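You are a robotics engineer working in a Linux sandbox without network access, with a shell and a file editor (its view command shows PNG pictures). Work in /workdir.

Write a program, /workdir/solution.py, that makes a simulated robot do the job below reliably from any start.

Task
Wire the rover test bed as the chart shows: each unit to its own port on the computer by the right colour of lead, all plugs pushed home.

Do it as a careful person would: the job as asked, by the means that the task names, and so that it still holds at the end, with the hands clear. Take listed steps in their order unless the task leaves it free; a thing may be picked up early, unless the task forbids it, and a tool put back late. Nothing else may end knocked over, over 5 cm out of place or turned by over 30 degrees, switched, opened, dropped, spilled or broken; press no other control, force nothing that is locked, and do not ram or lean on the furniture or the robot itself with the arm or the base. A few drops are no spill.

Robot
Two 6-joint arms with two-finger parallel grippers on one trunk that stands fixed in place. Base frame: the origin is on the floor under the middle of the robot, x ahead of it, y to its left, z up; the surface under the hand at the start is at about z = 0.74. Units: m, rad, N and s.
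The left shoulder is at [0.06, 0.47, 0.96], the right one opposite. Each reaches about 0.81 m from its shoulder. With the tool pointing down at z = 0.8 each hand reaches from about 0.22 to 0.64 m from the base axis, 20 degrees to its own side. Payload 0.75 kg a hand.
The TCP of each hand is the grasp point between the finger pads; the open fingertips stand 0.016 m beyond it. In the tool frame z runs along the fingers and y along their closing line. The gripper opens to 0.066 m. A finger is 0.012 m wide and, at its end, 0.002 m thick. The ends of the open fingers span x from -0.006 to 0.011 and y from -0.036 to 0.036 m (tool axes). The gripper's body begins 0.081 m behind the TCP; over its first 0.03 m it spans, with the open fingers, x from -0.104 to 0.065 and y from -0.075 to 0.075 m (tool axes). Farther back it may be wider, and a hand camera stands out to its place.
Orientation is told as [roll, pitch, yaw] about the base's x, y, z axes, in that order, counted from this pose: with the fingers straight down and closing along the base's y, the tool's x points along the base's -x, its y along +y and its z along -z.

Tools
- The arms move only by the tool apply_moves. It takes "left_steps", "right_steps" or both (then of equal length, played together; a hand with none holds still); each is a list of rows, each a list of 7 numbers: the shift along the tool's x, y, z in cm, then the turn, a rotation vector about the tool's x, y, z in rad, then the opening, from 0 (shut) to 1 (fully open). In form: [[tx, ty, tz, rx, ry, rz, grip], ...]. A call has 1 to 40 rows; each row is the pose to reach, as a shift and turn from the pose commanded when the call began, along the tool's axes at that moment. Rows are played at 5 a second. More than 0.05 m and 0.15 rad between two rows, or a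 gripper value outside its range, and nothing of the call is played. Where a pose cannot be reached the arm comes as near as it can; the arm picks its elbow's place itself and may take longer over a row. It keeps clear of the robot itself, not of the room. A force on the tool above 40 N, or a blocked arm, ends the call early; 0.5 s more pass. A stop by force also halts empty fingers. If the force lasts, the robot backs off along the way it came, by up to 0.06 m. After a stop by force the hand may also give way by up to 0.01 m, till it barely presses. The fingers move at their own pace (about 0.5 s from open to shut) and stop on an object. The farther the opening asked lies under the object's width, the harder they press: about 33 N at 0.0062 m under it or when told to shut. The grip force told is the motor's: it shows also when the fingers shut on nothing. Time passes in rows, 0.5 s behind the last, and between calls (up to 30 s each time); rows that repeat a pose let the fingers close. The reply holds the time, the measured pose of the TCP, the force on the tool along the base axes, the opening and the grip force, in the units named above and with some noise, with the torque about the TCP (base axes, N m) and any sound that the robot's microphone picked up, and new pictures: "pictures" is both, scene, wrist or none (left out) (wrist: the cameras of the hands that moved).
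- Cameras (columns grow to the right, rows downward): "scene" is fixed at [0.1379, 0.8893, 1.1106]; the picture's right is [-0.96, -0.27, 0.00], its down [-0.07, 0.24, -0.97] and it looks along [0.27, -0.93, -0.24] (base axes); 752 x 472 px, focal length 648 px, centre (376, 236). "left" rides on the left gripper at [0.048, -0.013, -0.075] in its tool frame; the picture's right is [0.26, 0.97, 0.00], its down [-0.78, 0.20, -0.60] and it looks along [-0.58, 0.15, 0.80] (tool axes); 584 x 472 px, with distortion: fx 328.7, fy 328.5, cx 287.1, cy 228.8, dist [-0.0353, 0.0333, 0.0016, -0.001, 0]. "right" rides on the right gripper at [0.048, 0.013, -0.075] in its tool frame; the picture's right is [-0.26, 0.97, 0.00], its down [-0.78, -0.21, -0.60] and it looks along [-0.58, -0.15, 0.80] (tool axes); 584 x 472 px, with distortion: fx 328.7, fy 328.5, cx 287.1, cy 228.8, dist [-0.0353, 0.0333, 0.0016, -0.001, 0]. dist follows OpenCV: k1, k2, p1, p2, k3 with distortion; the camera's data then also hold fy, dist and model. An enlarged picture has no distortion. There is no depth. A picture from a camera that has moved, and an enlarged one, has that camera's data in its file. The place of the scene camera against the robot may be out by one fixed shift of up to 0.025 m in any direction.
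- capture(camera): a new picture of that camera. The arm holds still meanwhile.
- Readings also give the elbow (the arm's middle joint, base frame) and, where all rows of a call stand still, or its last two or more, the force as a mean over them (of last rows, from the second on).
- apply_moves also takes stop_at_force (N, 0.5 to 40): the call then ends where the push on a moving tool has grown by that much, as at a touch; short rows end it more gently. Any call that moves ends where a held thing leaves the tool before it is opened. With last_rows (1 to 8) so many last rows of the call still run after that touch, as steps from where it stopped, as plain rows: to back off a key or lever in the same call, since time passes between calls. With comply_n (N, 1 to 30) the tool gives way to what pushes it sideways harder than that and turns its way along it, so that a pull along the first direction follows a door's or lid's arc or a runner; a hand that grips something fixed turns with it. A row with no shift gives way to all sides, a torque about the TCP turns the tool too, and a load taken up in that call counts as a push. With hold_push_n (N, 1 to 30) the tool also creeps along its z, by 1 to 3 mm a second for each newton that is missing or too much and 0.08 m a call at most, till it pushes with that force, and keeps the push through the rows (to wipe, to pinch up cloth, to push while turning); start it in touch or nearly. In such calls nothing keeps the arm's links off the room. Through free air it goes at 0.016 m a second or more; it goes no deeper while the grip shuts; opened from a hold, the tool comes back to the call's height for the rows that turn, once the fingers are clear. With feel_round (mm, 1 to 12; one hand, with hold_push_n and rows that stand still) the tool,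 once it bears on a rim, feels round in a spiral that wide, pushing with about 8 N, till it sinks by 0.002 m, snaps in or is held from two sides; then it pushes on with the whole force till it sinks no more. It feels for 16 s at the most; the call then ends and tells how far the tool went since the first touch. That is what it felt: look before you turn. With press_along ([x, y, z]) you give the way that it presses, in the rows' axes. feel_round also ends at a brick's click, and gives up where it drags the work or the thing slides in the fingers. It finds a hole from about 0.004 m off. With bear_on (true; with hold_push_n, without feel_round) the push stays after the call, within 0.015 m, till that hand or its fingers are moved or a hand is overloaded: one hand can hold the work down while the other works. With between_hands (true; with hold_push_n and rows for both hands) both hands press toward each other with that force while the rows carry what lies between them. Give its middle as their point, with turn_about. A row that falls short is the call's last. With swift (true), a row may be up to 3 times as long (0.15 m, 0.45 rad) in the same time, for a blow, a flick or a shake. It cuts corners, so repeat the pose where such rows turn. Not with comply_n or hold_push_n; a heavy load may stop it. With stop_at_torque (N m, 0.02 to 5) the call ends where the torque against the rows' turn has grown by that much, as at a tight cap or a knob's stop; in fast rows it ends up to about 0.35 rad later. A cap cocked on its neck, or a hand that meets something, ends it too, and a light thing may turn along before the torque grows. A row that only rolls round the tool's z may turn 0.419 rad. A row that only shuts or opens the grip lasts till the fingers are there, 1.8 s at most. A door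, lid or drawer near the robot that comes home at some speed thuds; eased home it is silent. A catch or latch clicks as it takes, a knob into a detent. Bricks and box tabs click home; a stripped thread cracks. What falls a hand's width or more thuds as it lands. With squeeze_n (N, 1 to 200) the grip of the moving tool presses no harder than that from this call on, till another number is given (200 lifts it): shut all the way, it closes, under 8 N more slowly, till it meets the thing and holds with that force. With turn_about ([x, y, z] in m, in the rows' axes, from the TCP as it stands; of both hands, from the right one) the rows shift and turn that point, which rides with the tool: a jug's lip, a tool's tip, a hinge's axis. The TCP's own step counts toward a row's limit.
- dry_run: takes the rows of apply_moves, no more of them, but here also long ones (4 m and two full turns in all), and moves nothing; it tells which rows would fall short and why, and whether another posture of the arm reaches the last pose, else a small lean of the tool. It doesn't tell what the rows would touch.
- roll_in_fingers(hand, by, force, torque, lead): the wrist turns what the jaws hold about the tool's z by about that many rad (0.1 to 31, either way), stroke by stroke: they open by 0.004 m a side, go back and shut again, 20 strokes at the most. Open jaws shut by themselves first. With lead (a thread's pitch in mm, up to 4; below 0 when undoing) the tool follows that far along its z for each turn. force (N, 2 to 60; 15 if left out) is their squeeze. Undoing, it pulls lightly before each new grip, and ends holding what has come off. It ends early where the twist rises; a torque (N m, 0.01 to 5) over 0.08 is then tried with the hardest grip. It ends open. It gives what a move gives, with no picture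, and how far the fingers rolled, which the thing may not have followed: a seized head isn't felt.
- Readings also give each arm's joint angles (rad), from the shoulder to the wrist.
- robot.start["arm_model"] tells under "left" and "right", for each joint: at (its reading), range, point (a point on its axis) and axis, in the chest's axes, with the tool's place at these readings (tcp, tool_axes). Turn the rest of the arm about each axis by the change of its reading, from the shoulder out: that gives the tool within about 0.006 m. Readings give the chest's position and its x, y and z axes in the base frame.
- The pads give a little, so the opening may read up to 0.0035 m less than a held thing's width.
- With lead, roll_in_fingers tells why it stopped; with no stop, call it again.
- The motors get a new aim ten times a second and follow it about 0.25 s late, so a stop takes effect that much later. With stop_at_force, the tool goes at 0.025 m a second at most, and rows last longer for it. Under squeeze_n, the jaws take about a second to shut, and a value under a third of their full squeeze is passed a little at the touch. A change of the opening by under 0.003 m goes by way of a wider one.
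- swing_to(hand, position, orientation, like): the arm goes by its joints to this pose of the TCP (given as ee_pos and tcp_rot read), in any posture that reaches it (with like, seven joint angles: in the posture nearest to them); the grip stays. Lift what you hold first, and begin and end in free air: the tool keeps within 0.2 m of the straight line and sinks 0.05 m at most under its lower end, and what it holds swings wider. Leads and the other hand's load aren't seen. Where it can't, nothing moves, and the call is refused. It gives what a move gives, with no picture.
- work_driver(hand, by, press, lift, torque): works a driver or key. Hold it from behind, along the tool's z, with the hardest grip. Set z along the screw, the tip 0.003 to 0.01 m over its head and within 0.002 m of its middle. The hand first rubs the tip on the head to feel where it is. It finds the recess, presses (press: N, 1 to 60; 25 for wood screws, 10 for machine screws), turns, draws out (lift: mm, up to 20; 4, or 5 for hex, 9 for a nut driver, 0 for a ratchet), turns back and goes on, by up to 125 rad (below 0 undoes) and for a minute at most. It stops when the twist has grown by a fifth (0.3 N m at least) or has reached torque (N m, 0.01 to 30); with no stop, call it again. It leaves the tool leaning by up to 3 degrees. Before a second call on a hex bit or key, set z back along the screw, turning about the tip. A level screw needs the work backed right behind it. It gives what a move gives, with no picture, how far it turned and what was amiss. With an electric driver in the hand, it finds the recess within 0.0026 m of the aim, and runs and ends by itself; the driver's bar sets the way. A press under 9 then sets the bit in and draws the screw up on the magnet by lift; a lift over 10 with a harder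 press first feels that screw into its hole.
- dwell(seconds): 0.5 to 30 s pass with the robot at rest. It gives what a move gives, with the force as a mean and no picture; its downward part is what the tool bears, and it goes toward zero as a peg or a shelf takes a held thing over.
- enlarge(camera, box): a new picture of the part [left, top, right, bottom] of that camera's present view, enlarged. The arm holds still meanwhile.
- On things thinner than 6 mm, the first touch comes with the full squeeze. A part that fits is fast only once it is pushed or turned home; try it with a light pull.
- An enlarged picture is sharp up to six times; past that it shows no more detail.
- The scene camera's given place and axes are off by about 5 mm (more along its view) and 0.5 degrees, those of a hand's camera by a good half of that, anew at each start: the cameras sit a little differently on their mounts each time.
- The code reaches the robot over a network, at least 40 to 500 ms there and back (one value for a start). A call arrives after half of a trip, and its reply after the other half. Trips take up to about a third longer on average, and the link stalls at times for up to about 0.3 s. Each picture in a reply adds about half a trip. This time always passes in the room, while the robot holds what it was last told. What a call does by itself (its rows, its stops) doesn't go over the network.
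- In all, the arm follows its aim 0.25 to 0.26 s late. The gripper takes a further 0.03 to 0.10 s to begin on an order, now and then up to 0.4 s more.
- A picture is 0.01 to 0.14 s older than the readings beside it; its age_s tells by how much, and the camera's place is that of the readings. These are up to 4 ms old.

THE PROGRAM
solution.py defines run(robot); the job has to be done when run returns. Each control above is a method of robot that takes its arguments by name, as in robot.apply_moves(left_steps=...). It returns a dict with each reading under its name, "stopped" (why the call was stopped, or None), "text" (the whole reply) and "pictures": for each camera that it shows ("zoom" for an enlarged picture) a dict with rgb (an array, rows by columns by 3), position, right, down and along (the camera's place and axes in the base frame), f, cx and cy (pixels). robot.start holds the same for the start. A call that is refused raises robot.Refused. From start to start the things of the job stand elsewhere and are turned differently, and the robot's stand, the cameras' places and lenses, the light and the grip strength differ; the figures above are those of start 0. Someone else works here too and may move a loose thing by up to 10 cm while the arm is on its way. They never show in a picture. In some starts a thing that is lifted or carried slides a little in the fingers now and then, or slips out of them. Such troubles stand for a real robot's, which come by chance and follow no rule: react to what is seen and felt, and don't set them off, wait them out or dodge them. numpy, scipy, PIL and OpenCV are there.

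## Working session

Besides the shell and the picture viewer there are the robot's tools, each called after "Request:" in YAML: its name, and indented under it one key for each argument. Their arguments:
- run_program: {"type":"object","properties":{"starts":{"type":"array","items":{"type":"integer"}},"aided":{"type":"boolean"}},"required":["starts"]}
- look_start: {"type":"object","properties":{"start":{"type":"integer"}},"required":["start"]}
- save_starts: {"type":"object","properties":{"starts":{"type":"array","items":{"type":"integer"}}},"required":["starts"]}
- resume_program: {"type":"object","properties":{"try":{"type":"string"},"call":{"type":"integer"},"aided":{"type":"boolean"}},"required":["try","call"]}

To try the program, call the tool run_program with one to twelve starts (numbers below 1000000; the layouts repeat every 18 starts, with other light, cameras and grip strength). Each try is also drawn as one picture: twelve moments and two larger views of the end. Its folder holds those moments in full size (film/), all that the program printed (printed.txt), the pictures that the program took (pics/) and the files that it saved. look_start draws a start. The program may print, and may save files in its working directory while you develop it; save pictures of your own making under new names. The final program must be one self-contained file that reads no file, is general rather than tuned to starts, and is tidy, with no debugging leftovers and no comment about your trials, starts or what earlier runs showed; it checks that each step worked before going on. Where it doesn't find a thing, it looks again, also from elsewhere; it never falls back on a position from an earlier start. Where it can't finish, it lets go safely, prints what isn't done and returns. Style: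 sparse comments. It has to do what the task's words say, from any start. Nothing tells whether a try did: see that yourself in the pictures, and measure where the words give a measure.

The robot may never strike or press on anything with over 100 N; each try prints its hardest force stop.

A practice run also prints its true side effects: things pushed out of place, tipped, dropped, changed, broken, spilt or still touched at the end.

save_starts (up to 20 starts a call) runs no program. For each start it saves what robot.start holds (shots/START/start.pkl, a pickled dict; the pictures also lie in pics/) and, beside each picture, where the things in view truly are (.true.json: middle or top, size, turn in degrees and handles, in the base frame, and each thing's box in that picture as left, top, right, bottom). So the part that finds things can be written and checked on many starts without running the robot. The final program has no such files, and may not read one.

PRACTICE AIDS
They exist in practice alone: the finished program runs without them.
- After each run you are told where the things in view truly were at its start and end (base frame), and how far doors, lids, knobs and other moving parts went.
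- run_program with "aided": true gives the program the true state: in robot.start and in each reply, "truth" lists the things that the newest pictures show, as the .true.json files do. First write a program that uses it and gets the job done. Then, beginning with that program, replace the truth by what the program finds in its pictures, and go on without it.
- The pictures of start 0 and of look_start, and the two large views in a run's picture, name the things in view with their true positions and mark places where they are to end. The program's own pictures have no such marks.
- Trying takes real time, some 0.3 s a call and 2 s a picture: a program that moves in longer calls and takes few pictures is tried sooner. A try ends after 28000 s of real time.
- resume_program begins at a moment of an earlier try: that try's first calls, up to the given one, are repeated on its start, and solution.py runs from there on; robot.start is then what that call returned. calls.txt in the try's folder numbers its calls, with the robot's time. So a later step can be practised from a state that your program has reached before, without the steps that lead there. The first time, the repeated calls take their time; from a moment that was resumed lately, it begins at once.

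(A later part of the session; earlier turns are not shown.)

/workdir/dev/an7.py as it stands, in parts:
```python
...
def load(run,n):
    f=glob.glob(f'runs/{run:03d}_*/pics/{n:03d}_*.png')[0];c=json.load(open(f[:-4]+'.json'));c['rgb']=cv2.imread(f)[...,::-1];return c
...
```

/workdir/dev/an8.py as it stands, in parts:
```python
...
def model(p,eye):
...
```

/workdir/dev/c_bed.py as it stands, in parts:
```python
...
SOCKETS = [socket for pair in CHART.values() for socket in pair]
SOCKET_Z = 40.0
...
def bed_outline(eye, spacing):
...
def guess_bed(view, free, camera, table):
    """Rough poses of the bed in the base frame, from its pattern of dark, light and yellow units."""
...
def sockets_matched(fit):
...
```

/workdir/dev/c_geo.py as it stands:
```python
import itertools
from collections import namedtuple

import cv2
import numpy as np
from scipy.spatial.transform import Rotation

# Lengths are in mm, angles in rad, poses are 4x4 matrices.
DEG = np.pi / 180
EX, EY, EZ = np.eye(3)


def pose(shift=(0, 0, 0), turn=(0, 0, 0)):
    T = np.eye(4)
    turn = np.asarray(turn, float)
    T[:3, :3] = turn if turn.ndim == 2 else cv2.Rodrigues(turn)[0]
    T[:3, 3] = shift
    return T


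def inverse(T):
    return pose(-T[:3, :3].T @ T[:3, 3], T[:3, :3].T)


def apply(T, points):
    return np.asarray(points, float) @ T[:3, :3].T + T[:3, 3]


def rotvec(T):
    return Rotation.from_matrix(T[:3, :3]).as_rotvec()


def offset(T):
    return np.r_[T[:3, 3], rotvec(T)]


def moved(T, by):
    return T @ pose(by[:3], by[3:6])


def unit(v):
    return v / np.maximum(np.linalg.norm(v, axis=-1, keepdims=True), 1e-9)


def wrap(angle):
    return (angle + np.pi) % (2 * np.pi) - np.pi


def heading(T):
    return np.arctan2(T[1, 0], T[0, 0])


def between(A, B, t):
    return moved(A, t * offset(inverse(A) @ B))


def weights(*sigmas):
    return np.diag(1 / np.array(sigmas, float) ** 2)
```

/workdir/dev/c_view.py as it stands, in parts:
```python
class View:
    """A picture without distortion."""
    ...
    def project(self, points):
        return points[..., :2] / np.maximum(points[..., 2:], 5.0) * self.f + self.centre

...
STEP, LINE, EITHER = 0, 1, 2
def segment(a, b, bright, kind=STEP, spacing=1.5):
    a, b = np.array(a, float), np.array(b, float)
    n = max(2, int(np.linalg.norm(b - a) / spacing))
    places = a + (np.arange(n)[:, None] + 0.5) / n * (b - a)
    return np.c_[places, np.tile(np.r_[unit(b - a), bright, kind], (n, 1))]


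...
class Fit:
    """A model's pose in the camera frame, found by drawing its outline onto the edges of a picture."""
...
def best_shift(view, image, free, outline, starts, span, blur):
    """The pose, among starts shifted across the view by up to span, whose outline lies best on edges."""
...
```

View /workdir/view/m.png

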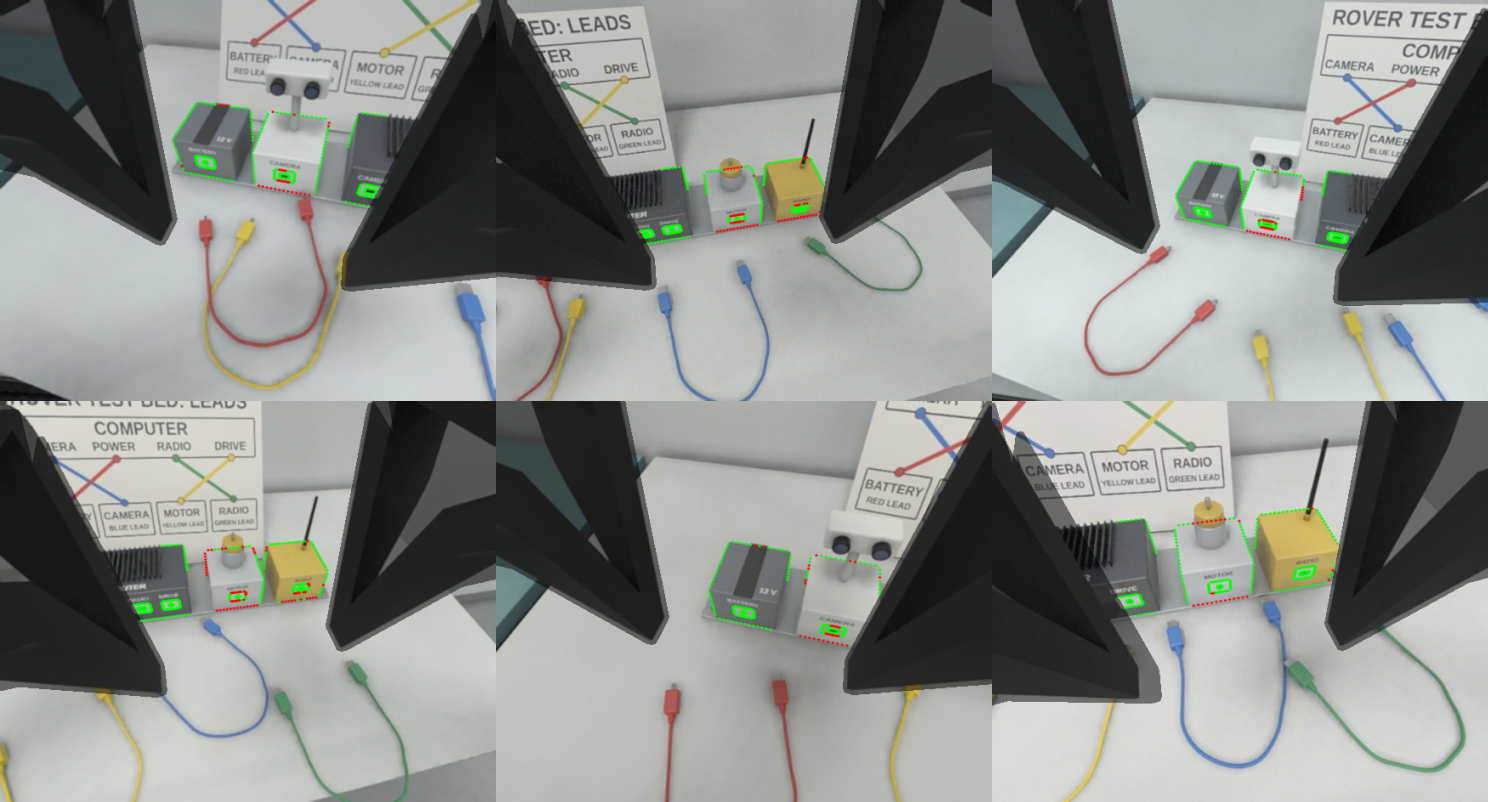

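```bash
cd /workdir; cat > dev/c_hand.py <<'E'
# Tool frame: the corners of a finger, with y counted from its inner face.
TIP_REAR, TIP_FRONT, TIP_OUTER = np.array([(8, -0.13, 15.5), (-1.67, -0.25, 15.18), (8, 1.68, 15.5)])
FRONT_SLOPE, REAR_SLOPE = np.array([(-0.359, 0.101, -1), (0.203, 0.437, -1)])
FINGER = np.array([TIP_REAR, TIP_FRONT, TIP_OUTER, TIP_FRONT + 66 * FRONT_SLOPE, TIP_OUTER + 42 * REAR_SLOPE,
                   (16.5, 4, -26.5)])
KNUCKLE = np.array([(x, y, z) for x, z in ((18, -24), (25, -36), (25, -56), (-22, -56)) for y in (7, 45)], float)
PINCH = np.array([3.2, 0, 14.0])
FULL_OPENING = 66.0
DOWN = np.diag([-1.0, 1, -1])


def on_finger(points, side, width):
    return np.asarray(points) * (1, side, 1) + side * width / 2 * EY


def finger_outline(width):
    edges = ((TIP_REAR, TIP_FRONT, (0, -1, 0.3)), (TIP_FRONT, TIP_FRONT + 40 * FRONT_SLOPE, (-0.3, -1, 0)),
             (TIP_OUTER, TIP_OUTER + 25 * REAR_SLOPE, EX))
    rows = []
    for side, (a, b, bright) in itertools.product((1, -1), edges):
        ends = on_finger([a + 0.08 * (b - a), b + 0.08 * (a - b)], side, width)
        rows.append(segment(*ends, on_finger(bright, side, 0), STEP, np.linalg.norm(b - a) / 24))
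    return np.vstack(rows)


def cover(view, mask, points, margin):
    """Clears the mask on the hull of the points (camera frame) and about margin mm around it."""
    if points[:, 2].min() > 5:
        hull = cv2.convexHull(np.clip(view.project(points), -9999, 9999).astype(np.int32))
        cv2.fillConvexPoly(mask, hull, 0)
        cv2.polylines(mask, [hull], True, 0, max(1, int(2 * margin * view.f / points[:, 2].max())))


E
cat > dev/c_arm.py <<'E'
JOINTS = [0, 1, 3, 4, 5, 6]


class Chain:
    """Kinematics of one arm in the base frame."""

    def __init__(self, model, chest):
        self.rest = np.array(model["at"])[JOINTS]
        self.limits = np.array(model["range"])[JOINTS]
        self.points = np.array(model["point"])[JOINTS] * 1000 + chest
        self.axes = unit(np.array(model["axis"])[JOINTS])
        axes = Rotation.from_matrix(np.array(model["tool_axes"]).T).as_matrix()
        self.tool = pose(np.array(model["tcp"]) * 1000 + chest, axes)

    def forward(self, q):
        R, t, axes, points = np.eye(3), np.zeros(3), [], []
        for axis, point, angle in zip(self.axes, self.points, q - self.rest):
            axes.append(R @ axis)
            points.append(R @ point + t)
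            R = R @ cv2.Rodrigues(axis * angle)[0]
            t = points[-1] - R @ point
        T = pose(t, R) @ self.tool
        return T, np.c_[np.cross(axes, T[:3, 3] - points), axes].T

    def solve_near(self, target, q):
        for _ in range(40):
            T, J = self.forward(q)
            error = np.r_[(target - T)[:3, 3] / 300, rotvec(target @ inverse(T))]
            if np.abs(error).max() < 1e-5:
                break
            J[:3] /= 300
            step = np.linalg.solve(J.T @ J + (1e-6 + 0.05 * error @ error) * np.eye(6), J.T @ error)
            q = q + step / max(1, 2 * np.abs(step).max())
        return q, np.abs(error).max() < 1e-3

    def solve(self, target):
        """Joint angles with the elbow up and the wrist bent forward; None where there are none."""
        out, was = (apply(T, (0, 0, -200)) - self.points[0] for T in (target, self.tool))
        waist = self.rest[0] + self.axes[0, 2] * wrap(np.arctan2(out[1], out[0]) - np.arctan2(was[1], was[0]))
        roll = self.axes[0, 2] * waist - np.arctan2(-target[0, 1], target[1, 1])
        q, solved = self.solve_near(target, np.array([waist, 0.5, 1.5, 0, 0.9, self.axes[0, 2] * roll]))
        if q[4] < 0:
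            q = q * (1, 1, 1, 1, -1, 1) + (0, 0, 0, np.pi, 0, np.pi)
        q = wrap(q)
        within = (q > self.limits[:, 0] + 0.04).all() and (q < self.limits[:, 1] - 0.04).all()
        return q if solved and within and q[2] > 0.42 else None

    def place(self, position, q):
        """Brings the tool to a position by the first three joints."""
        q = q.copy()
        for _ in range(8):
            T, J = self.forward(q)
            J = J[:3, :3]
            q[:3] += np.linalg.solve(J.T @ J + 100 * np.eye(3), J.T @ (position - T[:3, 3]))
        return q


class Trouble(Exception):
    """A step did not work."""


class Arm:
    """One arm, moved in the bed frame.

    A Kalman filter holds the bed's pose, the joints' fixed errors and their passing slack. Each joint
    trails its aim by lag + band in the direction of its travel; both are learnt and made up for.
    """

    SLACK = np.array([0.15, 0.15, 0.2, 0.8, 0.5, 0.8]) * DEG

    def __init__(self, robot, side):
        self.robot, self.side, self.sign = robot, side, 1 if side == "left" else -1
        self.chain = Chain(robot.start["arm_model"][side], np.array(robot.start["chest position"]) * 1000)
        self.read(robot.start)
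        self.aim, self.aim_q = self.chain.forward(self.q)[0], self.q.copy()
        self.opening = self.width
        picture = robot.start["pictures"][side]
        self.lens = View(picture)
        axes = Rotation.from_matrix(np.array([picture[key] for key in ("right", "down", "along")]).T).as_matrix()
        self.mount = inverse(self.aim) @ pose(np.array(picture["position"]) * 1000, axes)
        self.bed, self.errors, self.slack = np.eye(4), np.zeros(6), np.zeros(6)
        self.doubt = np.diag(np.r_[30, 30, 8, 0.004, 0.004, 0.1, np.array([1, 1, 1, 2, 2, 2]) * DEG, self.SLACK] ** 2)
        self.friction = np.c_[np.zeros(6), (0.006, 0.015, 0.008, 0.003, 0.003, 0.0055)]
        self.friction_doubt = np.array([np.diag([0.01, 0.3 * band]) ** 2 for band in self.friction[:, 1]])

    def read(self, reply):
        self.reply = reply
        self.width = reply[self.side + "_grip_width"] * 1000
        q = np.array(reply[self.side + "_joint angles"])[JOINTS]
        T, J = self.chain.forward(q)
        turn = Rotation.from_euler("xyz", reply[self.side + "_tcp_rot"]).as_matrix() @ DOWN
        error = np.r_[np.array(reply[self.side + "_ee_pos"]) * 1000 - T[:3, 3], rotvec(turn @ T[:3, :3].T)]
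        W = weights(0.1, 0.1, 0.1, 0.002, 0.002, 0.002)
        self.q = q + np.linalg.solve(J.T @ W @ J + np.eye(6) / 0.0007 ** 2, J.T @ W @ error)

    @property
    def tool(self):
        return inverse(self.bed) @ self.chain.forward(self.q + self.errors + self.slack)[0]

    @property
    def camera(self):
        return self.tool @ self.mount

    def joints_for(self, target):
        q = self.chain.solve(self.bed @ target)
        return None if q is None else q - self.errors - self.slack

    def bed_jacobian(self):
        T, J = self.chain.forward(self.q + self.errors + self.slack)
        J[:3] += np.cross(J[3:].T, self.bed[:3, 3] - T[:3, 3]).T
        J = -np.kron(np.eye(2), self.bed[:3, :3].T) @ J
        return np.c_[np.eye(6), J, J]

    def expect_bed(self):
        """The bed's pose in the camera frame and how firmly that is known."""
        H = self.bed_jacobian()
        return inverse(self.camera), np.linalg.inv(H @ self.doubt @ H.T + np.diag([0.1] * 3 + [1e-6] * 3))

    def learn(self, fit):
        H = self.bed_jacobian()
        noise = np.linalg.inv(fit.information / 8 + 1e-9 * np.eye(6))
        gain = self.doubt @ H.T @ np.linalg.inv(H @ self.doubt @ H.T + noise)
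        bed, errors, slack, step = self.bed, self.errors, self.slack, np.zeros(18)
        for _ in range(3):
            step = gain @ (offset(self.camera @ fit.pose) + H @ step)
            self.bed, self.errors, self.slack = moved(bed, step), errors + step[6:12], slack + step[12:]
        self.doubt -= gain @ H @ self.doubt

    def loosen(self, share):
        keep = np.r_[np.ones(12), 1 - share * np.ones(6)]
        self.slack = self.slack * keep[12:]
        self.doubt = self.doubt * np.outer(keep, keep)
        self.doubt[12:, 12:] += np.diag((1 - keep[12:] ** 2) * self.SLACK ** 2)

    def play(self, aims, **options):
        """Sends joint aims as rows; tells whether they all ran."""
        before, whole = self.q, True
        for first in range(0, len(aims), 40):
            poses = [self.chain.forward(q)[0] for q in aims[first:first + 40]]
            grip = float(np.clip(self.opening / FULL_OPENING, 0, 1))
            rows = [(offset(inverse(self.aim) @ T) / (10, 10, 10, 1, 1, 1)).tolist() + [grip] for T in poses]
            self.read(self.robot.apply_moves(**{self.side + "_steps": rows}, pictures="none", **options))
            self.aim, self.aim_q = poses[-1], aims[first + len(poses) - 1]
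            if self.reply["stopped"] or "short by" in self.reply["text"]:
                whole = False
                self.forget_aim()
                break
        travel = np.abs(self.q - before)
        self.loosen(1 - np.exp(-travel / 0.3 - travel.sum() / 2))
        return whole

    def forget_aim(self):
        self.friction[:, 0] = 0
        self.friction_doubt[:, 0, 0] += 0.015 ** 2
        self.aim, self.aim_q = self.chain.forward(self.q)[0], self.q.copy()

    def follow(self, path, **options):
        """Runs along joint readings, aiming ahead of each joint by what its friction holds back."""
        lag, band = self.friction.T
        aims, last, way, run = [self.aim_q], self.q, np.zeros(6), np.zeros(6)
        for q in path:
            now = np.where(np.abs(q - last) > 0.00025, np.sign(q - last), way)
            run = np.where(now == way, run, 0) + np.abs(q - last)
            way, last, aim = now, q, q + lag + now * band
            gap = offset(inverse(self.chain.forward(aims[-1])[0]) @ self.chain.forward(aim)[0])
            n = 1 + int(max(np.linalg.norm(gap[:3]) / 46, np.linalg.norm(gap[3:]) / 0.14))
            aims += list(np.linspace(aims[-1], aim, n + 1)[1:])
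        before = self.q
        if not self.play(aims[1:] + aims[-1:], **options):
            return False
        trail = self.chain.solve_near(self.aim, self.q)[0] - self.q
        self.aim_q = self.q + trail
        for j, P in enumerate(self.friction_doubt):
            P[0, 0] += (0.0002 + 0.004 * np.abs(self.q - before)[:3].sum()) ** 2
            h = np.array([1, way[j]])
            miss = trail[j] - h @ self.friction[j]
            if way[j] and (run[j] > 0.002 or (self.q - before)[j] * way[j] > 0.0005 or miss * way[j] > 0):
                gain = P @ h / (h @ P @ h + 0.0006 ** 2)
                self.friction[j] += gain * np.clip(miss, -0.03, 0.03)
                P -= np.outer(gain, h @ P)
        self.friction[:, 1] = np.clip(self.friction[:, 1], 0, 0.03)
        return True

    def route(self, targets, pace):
        path, known = [self.q], self.errors + self.slack
        for target in targets:
            start, goal = path[-1], self.joints_for(target)
            if goal is None:
                raise Trouble("a pose is out of reach")
            a, b = (self.chain.forward(q + known)[0][:3, 3] for q in (start, goal))
            n = 1 + int(max(np.linalg.norm(b - a) / pace, np.abs(goal - start).max() / 0.12))
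            for t in np.arange(1, n + 1) / n:
                path.append(self.chain.place(a + t * (b - a), start + t * (goal - start) + known) - known)
        return path[1:]

    def go(self, *targets, pace=25.0, **options):
        if not self.follow(self.route(targets, pace), **options):
            raise Trouble("the arm was stopped on its way")

    def set_opening(self, opening, rows=1, **options):
        self.opening = opening
        self.play([self.aim_q] * rows, **options)

    def look(self, at=None, zoom=1.0):
        """A picture of the whole view, or enlarged about a point of the bed frame."""
        if at is None:
            reply = self.robot.capture(camera=self.side)
            view = View(reply["pictures"][self.side])
        else:
            half = self.lens.size / zoom / 2
            middle = np.clip(self.lens.project(apply(inverse(self.camera), at)), half, self.lens.size - half)
            box = np.r_[middle - half, middle + half].round().astype(int).tolist()
            view = View(self.robot.enlarge(camera=self.side, box=box)["pictures"]["zoom"])
        view.free = np.ones_like(view.grey)
        for side, part in itertools.product((1, -1), (FINGER, KNUCKLE)):
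            cover(view, view.free, apply(inverse(self.mount), on_finger(part, side, self.width)), 1.0)
        return view


def hand_pose(pinch, yaw, lean):
    """The tool's pose with the fingertips at a point, turned by yaw and pointing forward by lean."""
    return pose(pinch, yaw * EZ) @ pose(turn=-lean * EY) @ pose(turn=DOWN) @ pose(-PINCH)


E
cat > dev/c_loc.py <<'E'
def calibrate_camera(arm):
    """Finds how the camera sits on the hand from the outline of the open fingers."""
    view = arm.look()
    everywhere, outline, told = np.ones_like(view.grey), finger_outline(arm.width), inverse(arm.mount)
    start = best_shift(view, view.grey, everywhere, outline, [pose(d * EZ) @ told for d in (-6, -3, 0, 3, 6)], 8, 2)
    fit = Fit(view, view.grey, everywhere, lambda eye, reach: outline, start, told,
              weights(3, 3, 3, 0.006, 0.006, 0.006), (6, 4, 3, 3), 0.08)
    trace("fingers", arm.side, fit.share, offset(fit.pose @ arm.mount))
    if fit.share < 0.88:
        return False
    arm.mount = inverse(fit.pose)
    return True


def first_sight(arm, table):
    view, camera, best = arm.look(), arm.bed @ arm.camera, None
    for bed in guess_bed(view, view.free, camera, table):
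        T = inverse(camera) @ bed
        starts = [pose(depth * EZ, roll * DEG * EZ) @ T for depth in (-12, 0, 12) for roll in (-3, -1.5, 0, 1.5, 3)]
        T = best_shift(view, view.grey, view.free, bed_outline(inverse(T)[:3, 3], 2.5), starts, 18, 2.5)
        fit = Fit(view, view.grey, view.free, lambda eye, reach: bed_outline(eye, 2), T, T,
                  weights(30, 30, 30, 0.06, 0.06, 0.06), (8, 6, 5, 4, 3, 3), 0.04)
        if best is None or fit.count > best.count:
            best = fit
    trace("first", arm.side, best.count, best.share, sockets_matched(best), offset(camera @ best.pose), view=view, fits=[best])
    if best.share < 0.7 or sockets_matched(best) < 2:
        return False
    found = camera @ best.pose
    arm.bed = pose((found[0, 3], found[1, 3], table), heading(found) * EZ)
    arm.learn(best)
    return True


def sight_bed(arm, view, free=None):
    """Fits the bed to a picture and corrects the arm's pose by it. Gives the fit, or None if it is poor."""
    free = view.free if free is None else free
    expected, stiffness = arm.expect_bed()
    eye = arm.camera[:3, 3]
    distance = np.hypot(eye[0], eye[2] - SOCKET_Z)
    spacing = float(np.clip(5 * distance / view.f, 0.6, 2))
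    scale = view.f / distance
    fits = []
    for span in (0, 4, 12):
        start = expected
        if span:
            starts = [pose(d * EZ, r * DEG * EZ) @ expected for d in (-span / 2, 0, span / 2) for r in (-2, 0, 2)]
            start = best_shift(view, view.grey, free, bed_outline(eye, spacing), starts, span, max(2, span * scale / 12))
        fits.append(Fit(view, view.grey, free, lambda eye, reach: bed_outline(eye, spacing), start, expected,
                        stiffness / 4, (6 + scale, 5 + scale / 2, 5, 4, 3), 0.035))
        if fits[-1].share > 0.8:
            break
    fit = max(fits, key=lambda fit: fit.count)
    before = arm.tool
    good = fit.count >= 50 and fit.share > 0.55
    if good:
        arm.learn(fit)
    trace("bed", arm.side, len(fits), fit.count, fit.share, (arm.tool - before)[:3, 3], rotvec(arm.tool @ inverse(before)) / DEG, view=view, fits=[fit])
    return fit if good else None


E
cat > dev/c_dbg.py <<'E'
import pickle, os
np.set_printoptions(precision=2, suppress=True, linewidth=200)
COUNT = [0]
def fmt(a):
    return f"{a:.2f}" if isinstance(a, (float, np.floating)) else str(a)
def trace(*a, view=None, fits=(), data=None):
    tag = ""
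    if view is not None:
        COUNT[0] += 1
        tag = f"#{COUNT[0]}"
        os.makedirs("dbg", exist_ok=True)
        im = (255 * (view.rgb[..., ::-1].clip(0) / 255) ** .7).astype("u1").copy()
        im[view.free < .5] //= 2
        for f in fits:
            for x, m in zip(np.clip(view.project(apply(f.pose, f.outline[:, :3])), -999, 9999), f.matched):
                cv2.circle(im, tuple((x * 8).astype(int).tolist()), 8, (255, 255, 0) if m else (255, 0, 255), -1, 16, 3)
        cv2.imwrite(f"dbg/{COUNT[0]:03d}.jpg", im[::-1, ::-1], [1, 88])
        if data is not None:
            pickle.dump(dict(data, poses=[f.pose for f in fits], raw=view.raw, free=np.packbits(view.free > .5)), open(f"dbg/{COUNT[0]:03d}.pkl", "wb"))
    print(tag, *[fmt(x) for x in a])
_init = View.__init__
def _new(self, picture):
    _init(self, picture)
    self.raw = dict(picture, rgb=cv2.imencode(".png", np.ascontiguousarray(picture["rgb"]))[1])
View.__init__ = _new


E
cat > dev/x1.py <<'E'
def run(robot):
    arms = [Arm(robot, s) for s in ("left", "right")]
    for a in arms:
        a.go(hand_pose((330, 400 * a.sign, 1000), 0, 0))
    truth = [t for t in robot.start["truth"] if "plug" in t["name"]]
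    for a in arms:
        a.go(hand_pose((380, 480 * a.sign, 860), 20 * DEG * a.sign, 0))
        calibrate_camera(a)
        a.go(hand_pose((370, 100 * a.sign, 900), -10 * DEG * a.sign, 10 * DEG))
        first_sight(a, 740)
        for s in sorted(SOCKETS, key=lambda s: -s.y * a.sign):
            T = hand_pose((-45, s.y, 45), 0, 30 * DEG)
            if a.joints_for(T) is None: continue
            a.go(T); trace("err", offset(inverse(T) @ a.tool)[:3], a.q, a.friction.T.ravel() * 1e3)
            sight_bed(a, a.look())
            a.go(T); trace("err", offset(inverse(T) @ a.tool)[:3])
            v = a.look((0, s.y, 42), 2.3)
            f = sight_bed(a, v)
            trace("label", s, view=v, fits=[f] if f else [], data=dict(socket=tuple(s)))
        rng = np.random.default_rng(0)
        for k in range(10):
            T2 = pose(rng.normal(0, 1.5, 3)) @ T
            a.go(T2); trace("err", (a.tool - T2)[:3, 3], rotvec(a.tool @ inverse(T2)) / DEG)
            sight_bed(a, a.look(apply(T, PINCH) + 45 * EX, 2.3))
        for t in truth:
            P = inverse(a.bed) @ pose(np.array(t["centre"]) * 1e3, (t["yaw"] + 90) * DEG * EZ)
            if t["centre"][1] * a.sign < 0: continue
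            for lean, h, dy in ((30, 40, 0), (30, 22, 0), (15, 30, -40 * a.sign)):
                T = hand_pose(P[:3, 3] + h * EZ, heading(P) + dy * DEG, lean * DEG)
                if a.joints_for(T) is None: continue
                a.go(*([pose(40 * EZ) @ a.tool] if h == 40 else []), T)
                sight_bed(a, a.look())
                v = a.look(P[:3, 3], 2.5)
                trace("plug", t["name"], view=v, data=dict(colour=t["name"].split()[0], camera=a.camera, plug=P))
        trace(offset(a.bed), a.errors / DEG)
        a.go(pose(80 * EZ) @ a.tool, inverse(a.bed) @ hand_pose((330, 400 * a.sign, 1000), 0, 0))
E
cat > dev/b.sh <<'E'
cd /workdir/dev; cat c_geo.py c_view.py c_dbg.py c_bed.py c_hand.py c_arm.py c_loc.py "$@" > ../solution.py
E
sh dev/b.sh x1.py; python3 - <<'E'
import pickle,sys,time
sys.path.insert(0,'/workdir')
from solution import *
class R: start=pickle.load(open('/workdir/shots/0/start.pkl','rb'))
for s in('left','right'):
    a=Arm(R,s);t=time.time()
    for T in(hand_pose((330, 400 * a.sign, 1000), 0, 0),hand_pose((380, 480 * a.sign, 860), 20 * DEG * a.sign, 0),hand_pose((370, 100 * a.sign, 900), -10 * DEG * a.sign, 10 * DEG),hand_pose((540,0,780),0,40*DEG)):print(a.joints_for(T))
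    print(time.time()-t)
E
```

```text
[ 0.25 -0.24  1.99  0.    1.4   0.25]
[-0.03  0.08  2.14  0.    0.93  0.31]
[ 0.92  0.41  1.5  -0.13  1.11  0.8 ]
[ 0.94  1.13  0.74 -0.7   0.94  1.26]
0.009953498840332031
[ 0.25 -0.24  1.98  0.    1.4   0.25]
[-0.03  0.08  2.14  0.    0.93  0.31]
[ 0.92  0.41  1.5  -0.13  1.11  0.8 ]
[ 0.94  1.13  0.74 -0.7   0.94  1.26]
0.009735822677612305
```

Request:
run_program:
  starts: [1]
  aided: true

```text
start 1: the program crashed; ended at 30 s after 26 calls; force stops 0; side effects: none; picture: runs/005_start1/film.png
truly, at the start (base frame, m): blue lead middle [0.299, -0.107, 0.744]; blue plug middle [0.361, -0.003, 0.747], turned -61.0 degrees; blue plug middle [0.421, -0.119, 0.747], turned -65.0 degrees; red lead middle [0.305, 0.34, 0.743]; red plug middle [0.425, 0.344, 0.747], turned -121.0 degrees; red plug middle [0.358, 0.233, 0.747], turned -121.0 degrees; green lead middle [0.334, -0.118, 0.743]; green plug middle [0.441, -0.055, 0.747], turned -92.0 degrees; green plug middle [0.425, -0.187, 0.747], turned -88.0 degrees; yellow lead middle [0.334, 0.144, 0.743]; yellow plug middle [0.425, 0.23, 0.747], turned -83.0 degrees; yellow plug middle [0.44, 0.1, 0.747], turned -83.0 degrees
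truly, at the end (base frame, m): blue lead middle [0.299, -0.107, 0.744]; blue plug middle [0.361, -0.003, 0.747], turned -61.0 degrees; blue plug middle [0.421, -0.119, 0.747], turned -65.0 degrees; red lead middle [0.305, 0.34, 0.743]; red plug middle [0.425, 0.344, 0.747], turned -121.0 degrees; red plug middle [0.358, 0.233, 0.747], turned -121.0 degrees; green lead middle [0.334, -0.118, 0.743]; green plug middle [0.441, -0.055, 0.747], turned -92.0 degrees; green plug middle [0.425, -0.187, 0.747], turned -88.0 degrees; yellow lead middle [0.334, 0.144, 0.743]; yellow plug middle [0.425, 0.23, 0.747], turned -83.0 degrees; yellow plug middle [0.44, 0.1, 0.747], turned -83.0 degrees; wiring chart middle [0.78, 0.074, 0.873], turned -83.0 degrees
rr [ 1.96 -2.81  0.84] [ 0.41  0.42  2.06 -0.84  0.29  1.2 ] [-2.7  -0.96 -4.54 -8.98  8.13  0.97  5.95  7.51  6.98  3.09  2.13  5.82]
#2 bed left 1 129 0.91 [-0.57  1.31  0.39] [0.03 0.06 0.41]
 err [-0.27  0.2   0.23]
#3 bed left 1 201 0.83 [-0.08 -0.01  0.08] [ 0.15  0.1  -0.05]
#4 label Socket(unit='battery', label='BATTERY', y=295, shape='round')
 err [ 1.09  0.82 -0.02] [ 0.66  0.56  1.8  -0.74  0.5   1.27] [ -1.7    0.47  -8.6  -17.3    9.06  18.98   5.97   8.08   5.18   3.74   0.66   0.07]
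#5 bed left 1 145 0.89 [ 1.1   0.3  -0.59] [ 0.07 -0.11 -0.07]
 err [-0.44  0.35  0.27]
#6 bed left 1 212 0.82 [-0.25 -0.13 -0.07] [-0.01  0.    0.02]
#7 label Socket(unit='camera', label='CAMERA', y=180, shape='square')
 err [-1.33 -0.72 -1.27] [ 0.84  0.76  1.39 -0.6   0.76  1.26] [ -3.12  -3.19   3.49 -15.19  -5.83   3.7    5.95   8.29   5.17   4.21   0.65   0.23]
#8 bed left 1 175 0.99 [ 0.22  0.19 -0.47] [ 0.1  -0.11 -0.08]
 err [-0.8   0.07  0.59]
#9 bed left 1 237 0.94 [-0.1  -0.12 -0.08] [-0.13  0.02  0.03]
#10 label Socket(unit='computer', label='CAMERA', y=69, shape='square')
 err [ 1.44 -0.17  0.4 ] [ 0.9   0.87  1.18 -0.55  0.87  1.22] [ -4.32  -5.01   1.93 -10.5   -4.03  -4.05   5.76   8.78   6.45   4.21   1.52   0.27]
#11 bed left 1 179 1.00 [-0.01  0.13 -0.41] [ 0.02 -0.09  0.03]
 err [-2.25  1.44  0.39]
#12 bed left 1 298 1.00 [ 0.17 -0.03  0.25] [-0.05 -0.1   0.1 ]
#13 label Socket(unit='computer', label='POWER', y=23, shape='round')
 err [0.74 0.25 1.71] [ 0.94  1.03  0.85 -0.5   1.04  1.16] [ -1.67 -15.01  18.31 -14.06 -16.8    3.57   4.57   8.78   6.37   4.21   1.47   0.27]
#14 bed left 1 159 0.99 [-0.29  0.05 -0.24] [ 0.1  -0.02 -0.05]
 err [3.68 1.07 4.87]
#15 bed left 1 261 0.88 [ 0.03  0.06 -0.02] [-0.05  0.13  0.05]
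#16 label Socket(unit='computer', label='RADIO', y=-23, shape='flat')
Traceback (most recent call last):
  File "solution.py", line 674, in run
    a.go(T2); trace("err", (a.tool - T2)[:3, 3], rotvec(a.tool @ inverse(T2)) / DEG)
    ~~~~^^^^
  File "solution.py", line 564, in go
    if not self.follow(self.route(targets, pace), **options):
                       ~~~~~~~~~~^^^^^^^^^^^^^^^
  File "solution.py", line 556, in route
    raise Trouble("a pose is out of reach")
<run_path>.Trouble: a pose is out of reach
```

```bash
cd /workdir; head -4 runs/005_start1/printed.txt; cat > dev/x2.py <<'E'
def run(robot):
    a = Arm(robot, "left")
    def show(t):
        raw = np.array(a.reply["left_joint angles"])[JOINTS]
        J = a.chain.forward(a.q)[1]; J[:3] /= 1000
        print(t, (a.aim_q - a.q) * 1e3, (a.q - raw) * 1e3, -J.T @ np.r_[a.reply["left_contact_force"], a.reply["left_wrist_torque"]])
    q0 = a.joints_for(hand_pose((440, 200, 860), 0, 25 * DEG))
    a.play(list(np.linspace(a.q, q0, 16)[1:])); show("go")
    for j, d in ((0, .05), (1, -.06), (2, .05), (3, .05), (4, .05), (5, .05)):
        for s in (1, -1, 0):
            q = q0.copy(); q[j] += s * d
            a.play([q, q]); show(f"{j} {s}")
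    a.look(); a.play([q0, q0]); show("look")
    a.look((500, 200, 780), 2); a.play([q0, q0]); show("zoom")
    for k in range(1, 8):
        q = q0.copy(); q[5] += k * .004
        a.play([q, q]); show(f"fine {k}")
E
sh dev/b.sh x2.py
```

```text
 fingers left 0.97 [-1.29  1.83 -1.52  0.    0.   -0.  ]
#1 first left 332 0.99 4 [538.01  42.36 734.66   0.03   0.02   0.01]
 err [ 1.96 -2.81  0.84] [ 0.41  0.42  2.06 -0.84  0.29  1.2 ] [-2.7  -0.96 -4.54 -8.98  8.13  0.97  5.95  7.51  6.98  3.09  2.13  5.82]
#2 bed left 1 129 0.91 [-0.57  1.31  0.39] [0.03 0.06 0.41]
```

Request:
run_program:
  starts: [1]
  aided: true

```text
start 1: the program crashed; ended at 8 s after 6 calls; force stops 0; side effects: none; picture: runs/006_start1/film.png
truly, at the start (base frame, m): blue lead middle [0.299, -0.107, 0.744]; blue plug middle [0.361, -0.003, 0.747], turned -61.0 degrees; blue plug middle [0.421, -0.119, 0.747], turned -65.0 degrees; red lead middle [0.305, 0.34, 0.743]; red plug middle [0.425, 0.344, 0.747], turned -121.0 degrees; red plug middle [0.358, 0.233, 0.747], turned -121.0 degrees; green lead middle [0.334, -0.118, 0.743]; green plug middle [0.441, -0.055, 0.747], turned -92.0 degrees; green plug middle [0.425, -0.187, 0.747], turned -88.0 degrees; yellow lead middle [0.334, 0.144, 0.743]; yellow plug middle [0.425, 0.23, 0.747], turned -83.0 degrees; yellow plug middle [0.44, 0.1, 0.747], turned -83.0 degrees
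truly, at the end (base frame, m): blue lead middle [0.299, -0.107, 0.744]; blue plug middle [0.361, -0.003, 0.747], turned -61.0 degrees; blue plug middle [0.421, -0.119, 0.747], turned -65.0 degrees; red lead middle [0.305, 0.34, 0.743]; red plug middle [0.425, 0.344, 0.747], turned -121.0 degrees; red plug middle [0.358, 0.233, 0.747], turned -121.0 degrees; green lead middle [0.334, -0.118, 0.743]; green plug middle [0.441, -0.055, 0.747], turned -92.0 degrees; green plug middle [0.425, -0.187, 0.747], turned -88.0 degrees; yellow lead middle [0.334, 0.144, 0.743]; yellow plug middle [0.425, 0.23, 0.747], turned -83.0 degrees; yellow plug middle [0.44, 0.1, 0.747], turned -83.0 degrees; wiring chart middle [0.78, 0.074, 0.873], turned -83.0 degrees
go [ -4.54  10.49   6.58 -20.38  -7.02  14.08] [-0.48 -0.47 -0.15 -0.13  0.12 -0.05] [-0.45  1.06  0.73  0.01  0.13  0.01]
0 1 [ 2.25  7.89 -0.3  -8.67  5.51 -0.96] [ 0.72  0.12 -0.28  0.16 -0.41 -0.01] [-0.14  1.    0.92  0.09  0.21 -0.02]
0 -1 [ 0.15  4.61  1.54 -8.46  2.9  -0.04] [-0.17 -0.59 -0.11 -0.06  0.2   0.07] [ 0.34  0.4  -0.15 -0.06 -0.2  -0.1 ]
0 0 [  6.5    4.77   0.63 -15.42   3.59   6.09] [ 0.47 -0.76 -1.2  -0.1  -0.48 -0.06] [ 0.21  0.6   0.45  0.12  0.08 -0.  ]
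1 1 [  6.31 -14.79  -0.51  -9.73   2.84   5.99] [ 0.66 -1.19 -0.06  0.21  0.26  0.04] [ 0.16 -0.86  0.62  0.04  0.62 -0.07]
Traceback (most recent call last):
  File "solution.py", line 663, in run
    a.play([q, q]); show(f"{j} {s}")
    ~~~~~~^^^^^^^^
  File "solution.py", line 509, in play
    self.read(self.robot.apply_moves(**{self.side + "_steps": rows}, pictures="none", **options))
              ~~~~~~~~~~~~~~~~~~~~~~^^^^^^^^^^^^^^^^^^^^^^^^^^^^^^^^^^^^^^^^^^^^^^^^^^^^^^^^^^^^
Refused: row 1 steps farther than a row can; nothing moved
```

```bash
cd /workdir; head -16 runs/006_start1/printed.txt
```

```text
go [ -4.54  10.49   6.58 -20.38  -7.02  14.08] [-0.48 -0.47 -0.15 -0.13  0.12 -0.05] [-0.45  1.06  0.73  0.01  0.13  0.01]
0 1 [ 2.25  7.89 -0.3  -8.67  5.51 -0.96] [ 0.72  0.12 -0.28  0.16 -0.41 -0.01] [-0.14  1.    0.92  0.09  0.21 -0.02]
0 -1 [ 0.15  4.61  1.54 -8.46  2.9  -0.04] [-0.17 -0.59 -0.11 -0.06  0.2   0.07] [ 0.34  0.4  -0.15 -0.06 -0.2  -0.1 ]
0 0 [  6.5    4.77   0.63 -15.42   3.59   6.09] [ 0.47 -0.76 -1.2  -0.1  -0.48 -0.06] [ 0.21  0.6   0.45  0.12  0.08 -0.  ]
1 1 [  6.31 -14.79  -0.51  -9.73   2.84   5.99] [ 0.66 -1.19 -0.06  0.21  0.26  0.04] [ 0.16 -0.86  0.62  0.04  0.62 -0.07]
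Traceback (most recent call last):
  File "solution.py", line 663, in run
    a.play([q, q]); show(f"{j} {s}")
    ~~~~~~^^^^^^^^
  File "solution.py", line 509, in play
    self.read(self.robot.apply_moves(**{self.side + "_steps": rows}, pictures="none", **options))
              ~~~~~~~~~~~~~~~~~~~~~~^^^^^^^^^^^^^^^^^^^^^^^^^^^^^^^^^^^^^^^^^^^^^^^^^^^^^^^^^^^^
```

```bash
cd /workdir; cat > dev/x2.py <<'E'
def run(robot):
    a = Arm(robot, "left")
    def show(t):
        J = a.chain.forward(a.q)[1]; J[:3] /= 1000
        print(t, ((a.aim_q - a.q) * 1e3).round(1), -J.T @ np.r_[a.reply["left_contact_force"], a.reply["left_wrist_torque"]])
    def to(q, n): a.play(list(np.linspace(a.aim_q, q, n + 1)[1:]) + [q])
    q0 = a.joints_for(hand_pose((440, 200, 860), 0, 25 * DEG))
    to(q0, 20); show("go")
    for k in range(1, 8):
        q = q0.copy(); q[5] += k * .003
        to(q, 1); show(f"fine {k}")
    for j, d in ((0, .04), (1, -.06), (2, .04), (3, .04), (4, .04), (5, .04)):
        for s in (1, 0):
            q = q0.copy(); q[j] += s * d
            to(q, 8); show(f"{j} {s}")
    a.look(); a.play([q0, q0]); show("look")
    a.look((500, 200, 780), 2); a.play([q0, q0]); show("zoom")
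E
sh dev/b.sh x2.py
```

```text
(no output)
```

Request:
run_program:
  starts: [1]
  aided: true

```text
start 1: the program ran to its end; ended at 42 s after 24 calls; force stops 0; side effects: none; picture: runs/007_start1/film.png
truly, at the start (base frame, m): blue lead middle [0.299, -0.107, 0.744]; blue plug middle [0.361, -0.003, 0.747], turned -61.0 degrees; blue plug middle [0.421, -0.119, 0.747], turned -65.0 degrees; red lead middle [0.305, 0.34, 0.743]; red plug middle [0.425, 0.344, 0.747], turned -121.0 degrees; red plug middle [0.358, 0.233, 0.747], turned -121.0 degrees; green lead middle [0.334, -0.118, 0.743]; green plug middle [0.441, -0.055, 0.747], turned -92.0 degrees; green plug middle [0.425, -0.187, 0.747], turned -88.0 degrees; yellow lead middle [0.334, 0.144, 0.743]; yellow plug middle [0.425, 0.23, 0.747], turned -83.0 degrees; yellow plug middle [0.44, 0.1, 0.747], turned -83.0 degrees
truly, at the end (base frame, m): blue lead middle [0.299, -0.107, 0.744]; blue plug middle [0.361, -0.003, 0.747], turned -61.0 degrees; blue plug middle [0.421, -0.119, 0.747], turned -65.0 degrees; red lead middle [0.305, 0.34, 0.743]; red plug middle [0.425, 0.344, 0.747], turned -121.0 degrees; red plug middle [0.358, 0.233, 0.747], turned -121.0 degrees; green lead middle [0.334, -0.118, 0.743]; green plug middle [0.441, -0.055, 0.747], turned -92.0 degrees; green plug middle [0.425, -0.187, 0.747], turned -88.0 degrees; yellow lead middle [0.334, 0.144, 0.743]; yellow plug middle [0.425, 0.23, 0.747], turned -83.0 degrees; yellow plug middle [0.44, 0.1, 0.747], turned -83.0 degrees; wiring chart middle [0.78, 0.074, 0.873], turned -83.0 degrees
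go [-6.9 12.5  0.2 -9.3  0.1  7.2] [-0.45  1.1   0.8   0.01  0.15  0.01]
fine 1 [-6.9  8.2 -0.8 -9.6  2.  10. ] [-0.19  0.92  0.68  0.09  0.11  0.05]
fine 2 [-6.7  7.9 -1.  -9.5  1.8 13. ] [-0.24  0.88  0.45  0.03 -0.05  0.01]
fine 3 [-6.2  5.9 -0.2 -9.3 -3.8 11.1] [-0.19 -0.03 -0.64 -0.04 -0.36  0.07]
fine 4 [-5.6  5.8 -0.6 -9.7  3.4 14. ] [-0.11  0.49  0.23  0.11 -0.09  0.09]
fine 5 [-5.4  5.6 -0.6 -9.8  3.2 16.9] [-0.1   0.39  0.24  0.08 -0.05  0.05]
fine 6 [ -5.2   5.7  -0.5 -11.5  -1.7  17.1] [-0.28  0.17  0.04  0.03 -0.05  0.07]
fine 7 [ -4.6   6.   -1.4 -11.4   2.   19.9] [0.02 1.11 0.9  0.25 0.16 0.1 ]
0 1 [  5.3   5.7  -0.9 -11.3  -3.6   0.1] [ 0.41 -0.06 -1.06 -0.13 -0.62 -0.09]
0 0 [ -6.8   4.5  -0.  -11.6  -1.9   6.9] [-0.35  0.21 -0.54 -0.2  -0.3  -0.04]
1 1 [ -4.2 -13.7  -0.1 -11.7  -4.6   6.9] [-0.45 -1.19  0.11 -0.14  0.41 -0.04]
1 0 [-3.6  7.4 -0.1 -6.4  5.3  6. ] [-0.14  0.43  0.01  0.09 -0.08  0.11]
2 1 [ -3.3   5.9   6.2 -11.3   1.9   2.1] [-0.32  1.4   1.36  0.09  0.36 -0.04]
2 0 [ -3.6   4.6  -4.8 -15.4  -3.6   5.9] [ 0.05 -0.08 -1.55 -0.2  -0.82 -0.04]
3 1 [ -3.5   4.1  -3.9 -10.3  -2.1   4.1] [ 0.18 -0.13 -0.76 -0.1  -0.46 -0.07]
3 0 [ -3.2   4.1  -3.9 -20.5  -0.2   7. ] [ 0.31  0.06 -0.66 -0.15 -0.34 -0.12]
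4 1 [ -2.3   3.7  -3.4 -16.    3.1   6. ] [ 0.26 -0.57 -1.02 -0.14 -0.4  -0.06]
4 0 [ -2.9   3.9  -2.2 -16.8  -7.2   7. ] [ 0.22 -0.13 -1.02 -0.16 -0.59 -0.08]
5 1 [ -2.2   3.4  -2.3 -13.4   2.5  11.2] [0.19 0.3  0.5  0.18 0.17 0.06]
5 0 [-2.2  3.4 -2.6 -8.7 -0.6 -3. ] [-0.42  0.16 -0.09 -0.17 -0.11 -0.08]
look [-2.2  3.4 -2.6 -8.7 -0.6 -3. ] [ 0.47 -0.03 -0.2  -0.02 -0.23 -0.09]
zoom [-2.2  3.2 -2.6 -8.8 -0.6 -3. ] [ 0.06  0.34  0.22 -0.01 -0.05 -0.07]
```

```bash
cd /workdir; cat > dev/x2.py <<'E'
def run(robot):
    a = Arm(robot, "left")
    L = []
    def show(t):
        J = a.chain.forward(a.q)[1]; J[:3] /= 1000
        L.append((t, (a.aim_q - q0) * 1e3, (a.q - q0) * 1e3, -J.T @ np.r_[a.reply["left_contact_force"], a.reply["left_wrist_torque"]], a.reply["time"]))
    def to(q, n, h=1): a.play(list(np.linspace(a.aim_q, q, n + 1)[1:]) + [q] * h)
    q0 = a.joints_for(hand_pose((440, 200, 860), 0, 25 * DEG))
    to(q0, 20); show("go")
    for k in range(3): a.read(robot.dwell(seconds=.5)); show("dwell")
    for k in range(4): to(q0, 1); show("hold")
    for j in (5, 4, 0):
        for k in list(range(1, 11)) + list(range(9, -1, -1)):
            q = q0.copy(); q[j] += k * .004
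            to(q, 1); show(f"j{j}")
        for k in range(2): a.read(robot.dwell(seconds=.5)); show("dwell")
    pickle.dump(L, open("log.pkl", "wb"))
E
sh dev/b.sh x2.py
```

```text
(no output)
```

Request:
run_program:
  starts: [1]
  aided: true

```text
start 1: the program ran to its end; ended at 75 s after 74 calls; force stops 0; side effects: none; picture: runs/008_start1/film.png
truly, at the start (base frame, m): blue lead middle [0.299, -0.107, 0.744]; blue plug middle [0.361, -0.003, 0.747], turned -61.0 degrees; blue plug middle [0.421, -0.119, 0.747], turned -65.0 degrees; red lead middle [0.305, 0.34, 0.743]; red plug middle [0.425, 0.344, 0.747], turned -121.0 degrees; red plug middle [0.358, 0.233, 0.747], turned -121.0 degrees; green lead middle [0.334, -0.118, 0.743]; green plug middle [0.441, -0.055, 0.747], turned -92.0 degrees; green plug middle [0.425, -0.187, 0.747], turned -88.0 degrees; yellow lead middle [0.334, 0.144, 0.743]; yellow plug middle [0.425, 0.23, 0.747], turned -83.0 degrees; yellow plug middle [0.44, 0.1, 0.747], turned -83.0 degrees
truly, at the end (base frame, m): blue lead middle [0.299, -0.107, 0.744]; blue plug middle [0.361, -0.003, 0.747], turned -61.0 degrees; blue plug middle [0.421, -0.119, 0.747], turned -65.0 degrees; red lead middle [0.305, 0.34, 0.743]; red plug middle [0.425, 0.344, 0.747], turned -121.0 degrees; red plug middle [0.358, 0.233, 0.747], turned -121.0 degrees; green lead middle [0.334, -0.118, 0.743]; green plug middle [0.441, -0.055, 0.747], turned -92.0 degrees; green plug middle [0.425, -0.187, 0.747], turned -88.0 degrees; yellow lead middle [0.334, 0.144, 0.743]; yellow plug middle [0.425, 0.23, 0.747], turned -83.0 degrees; yellow plug middle [0.44, 0.1, 0.747], turned -83.0 degrees; wiring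 chart middle [0.78, 0.074, 0.873], turned -83.0 degrees
```

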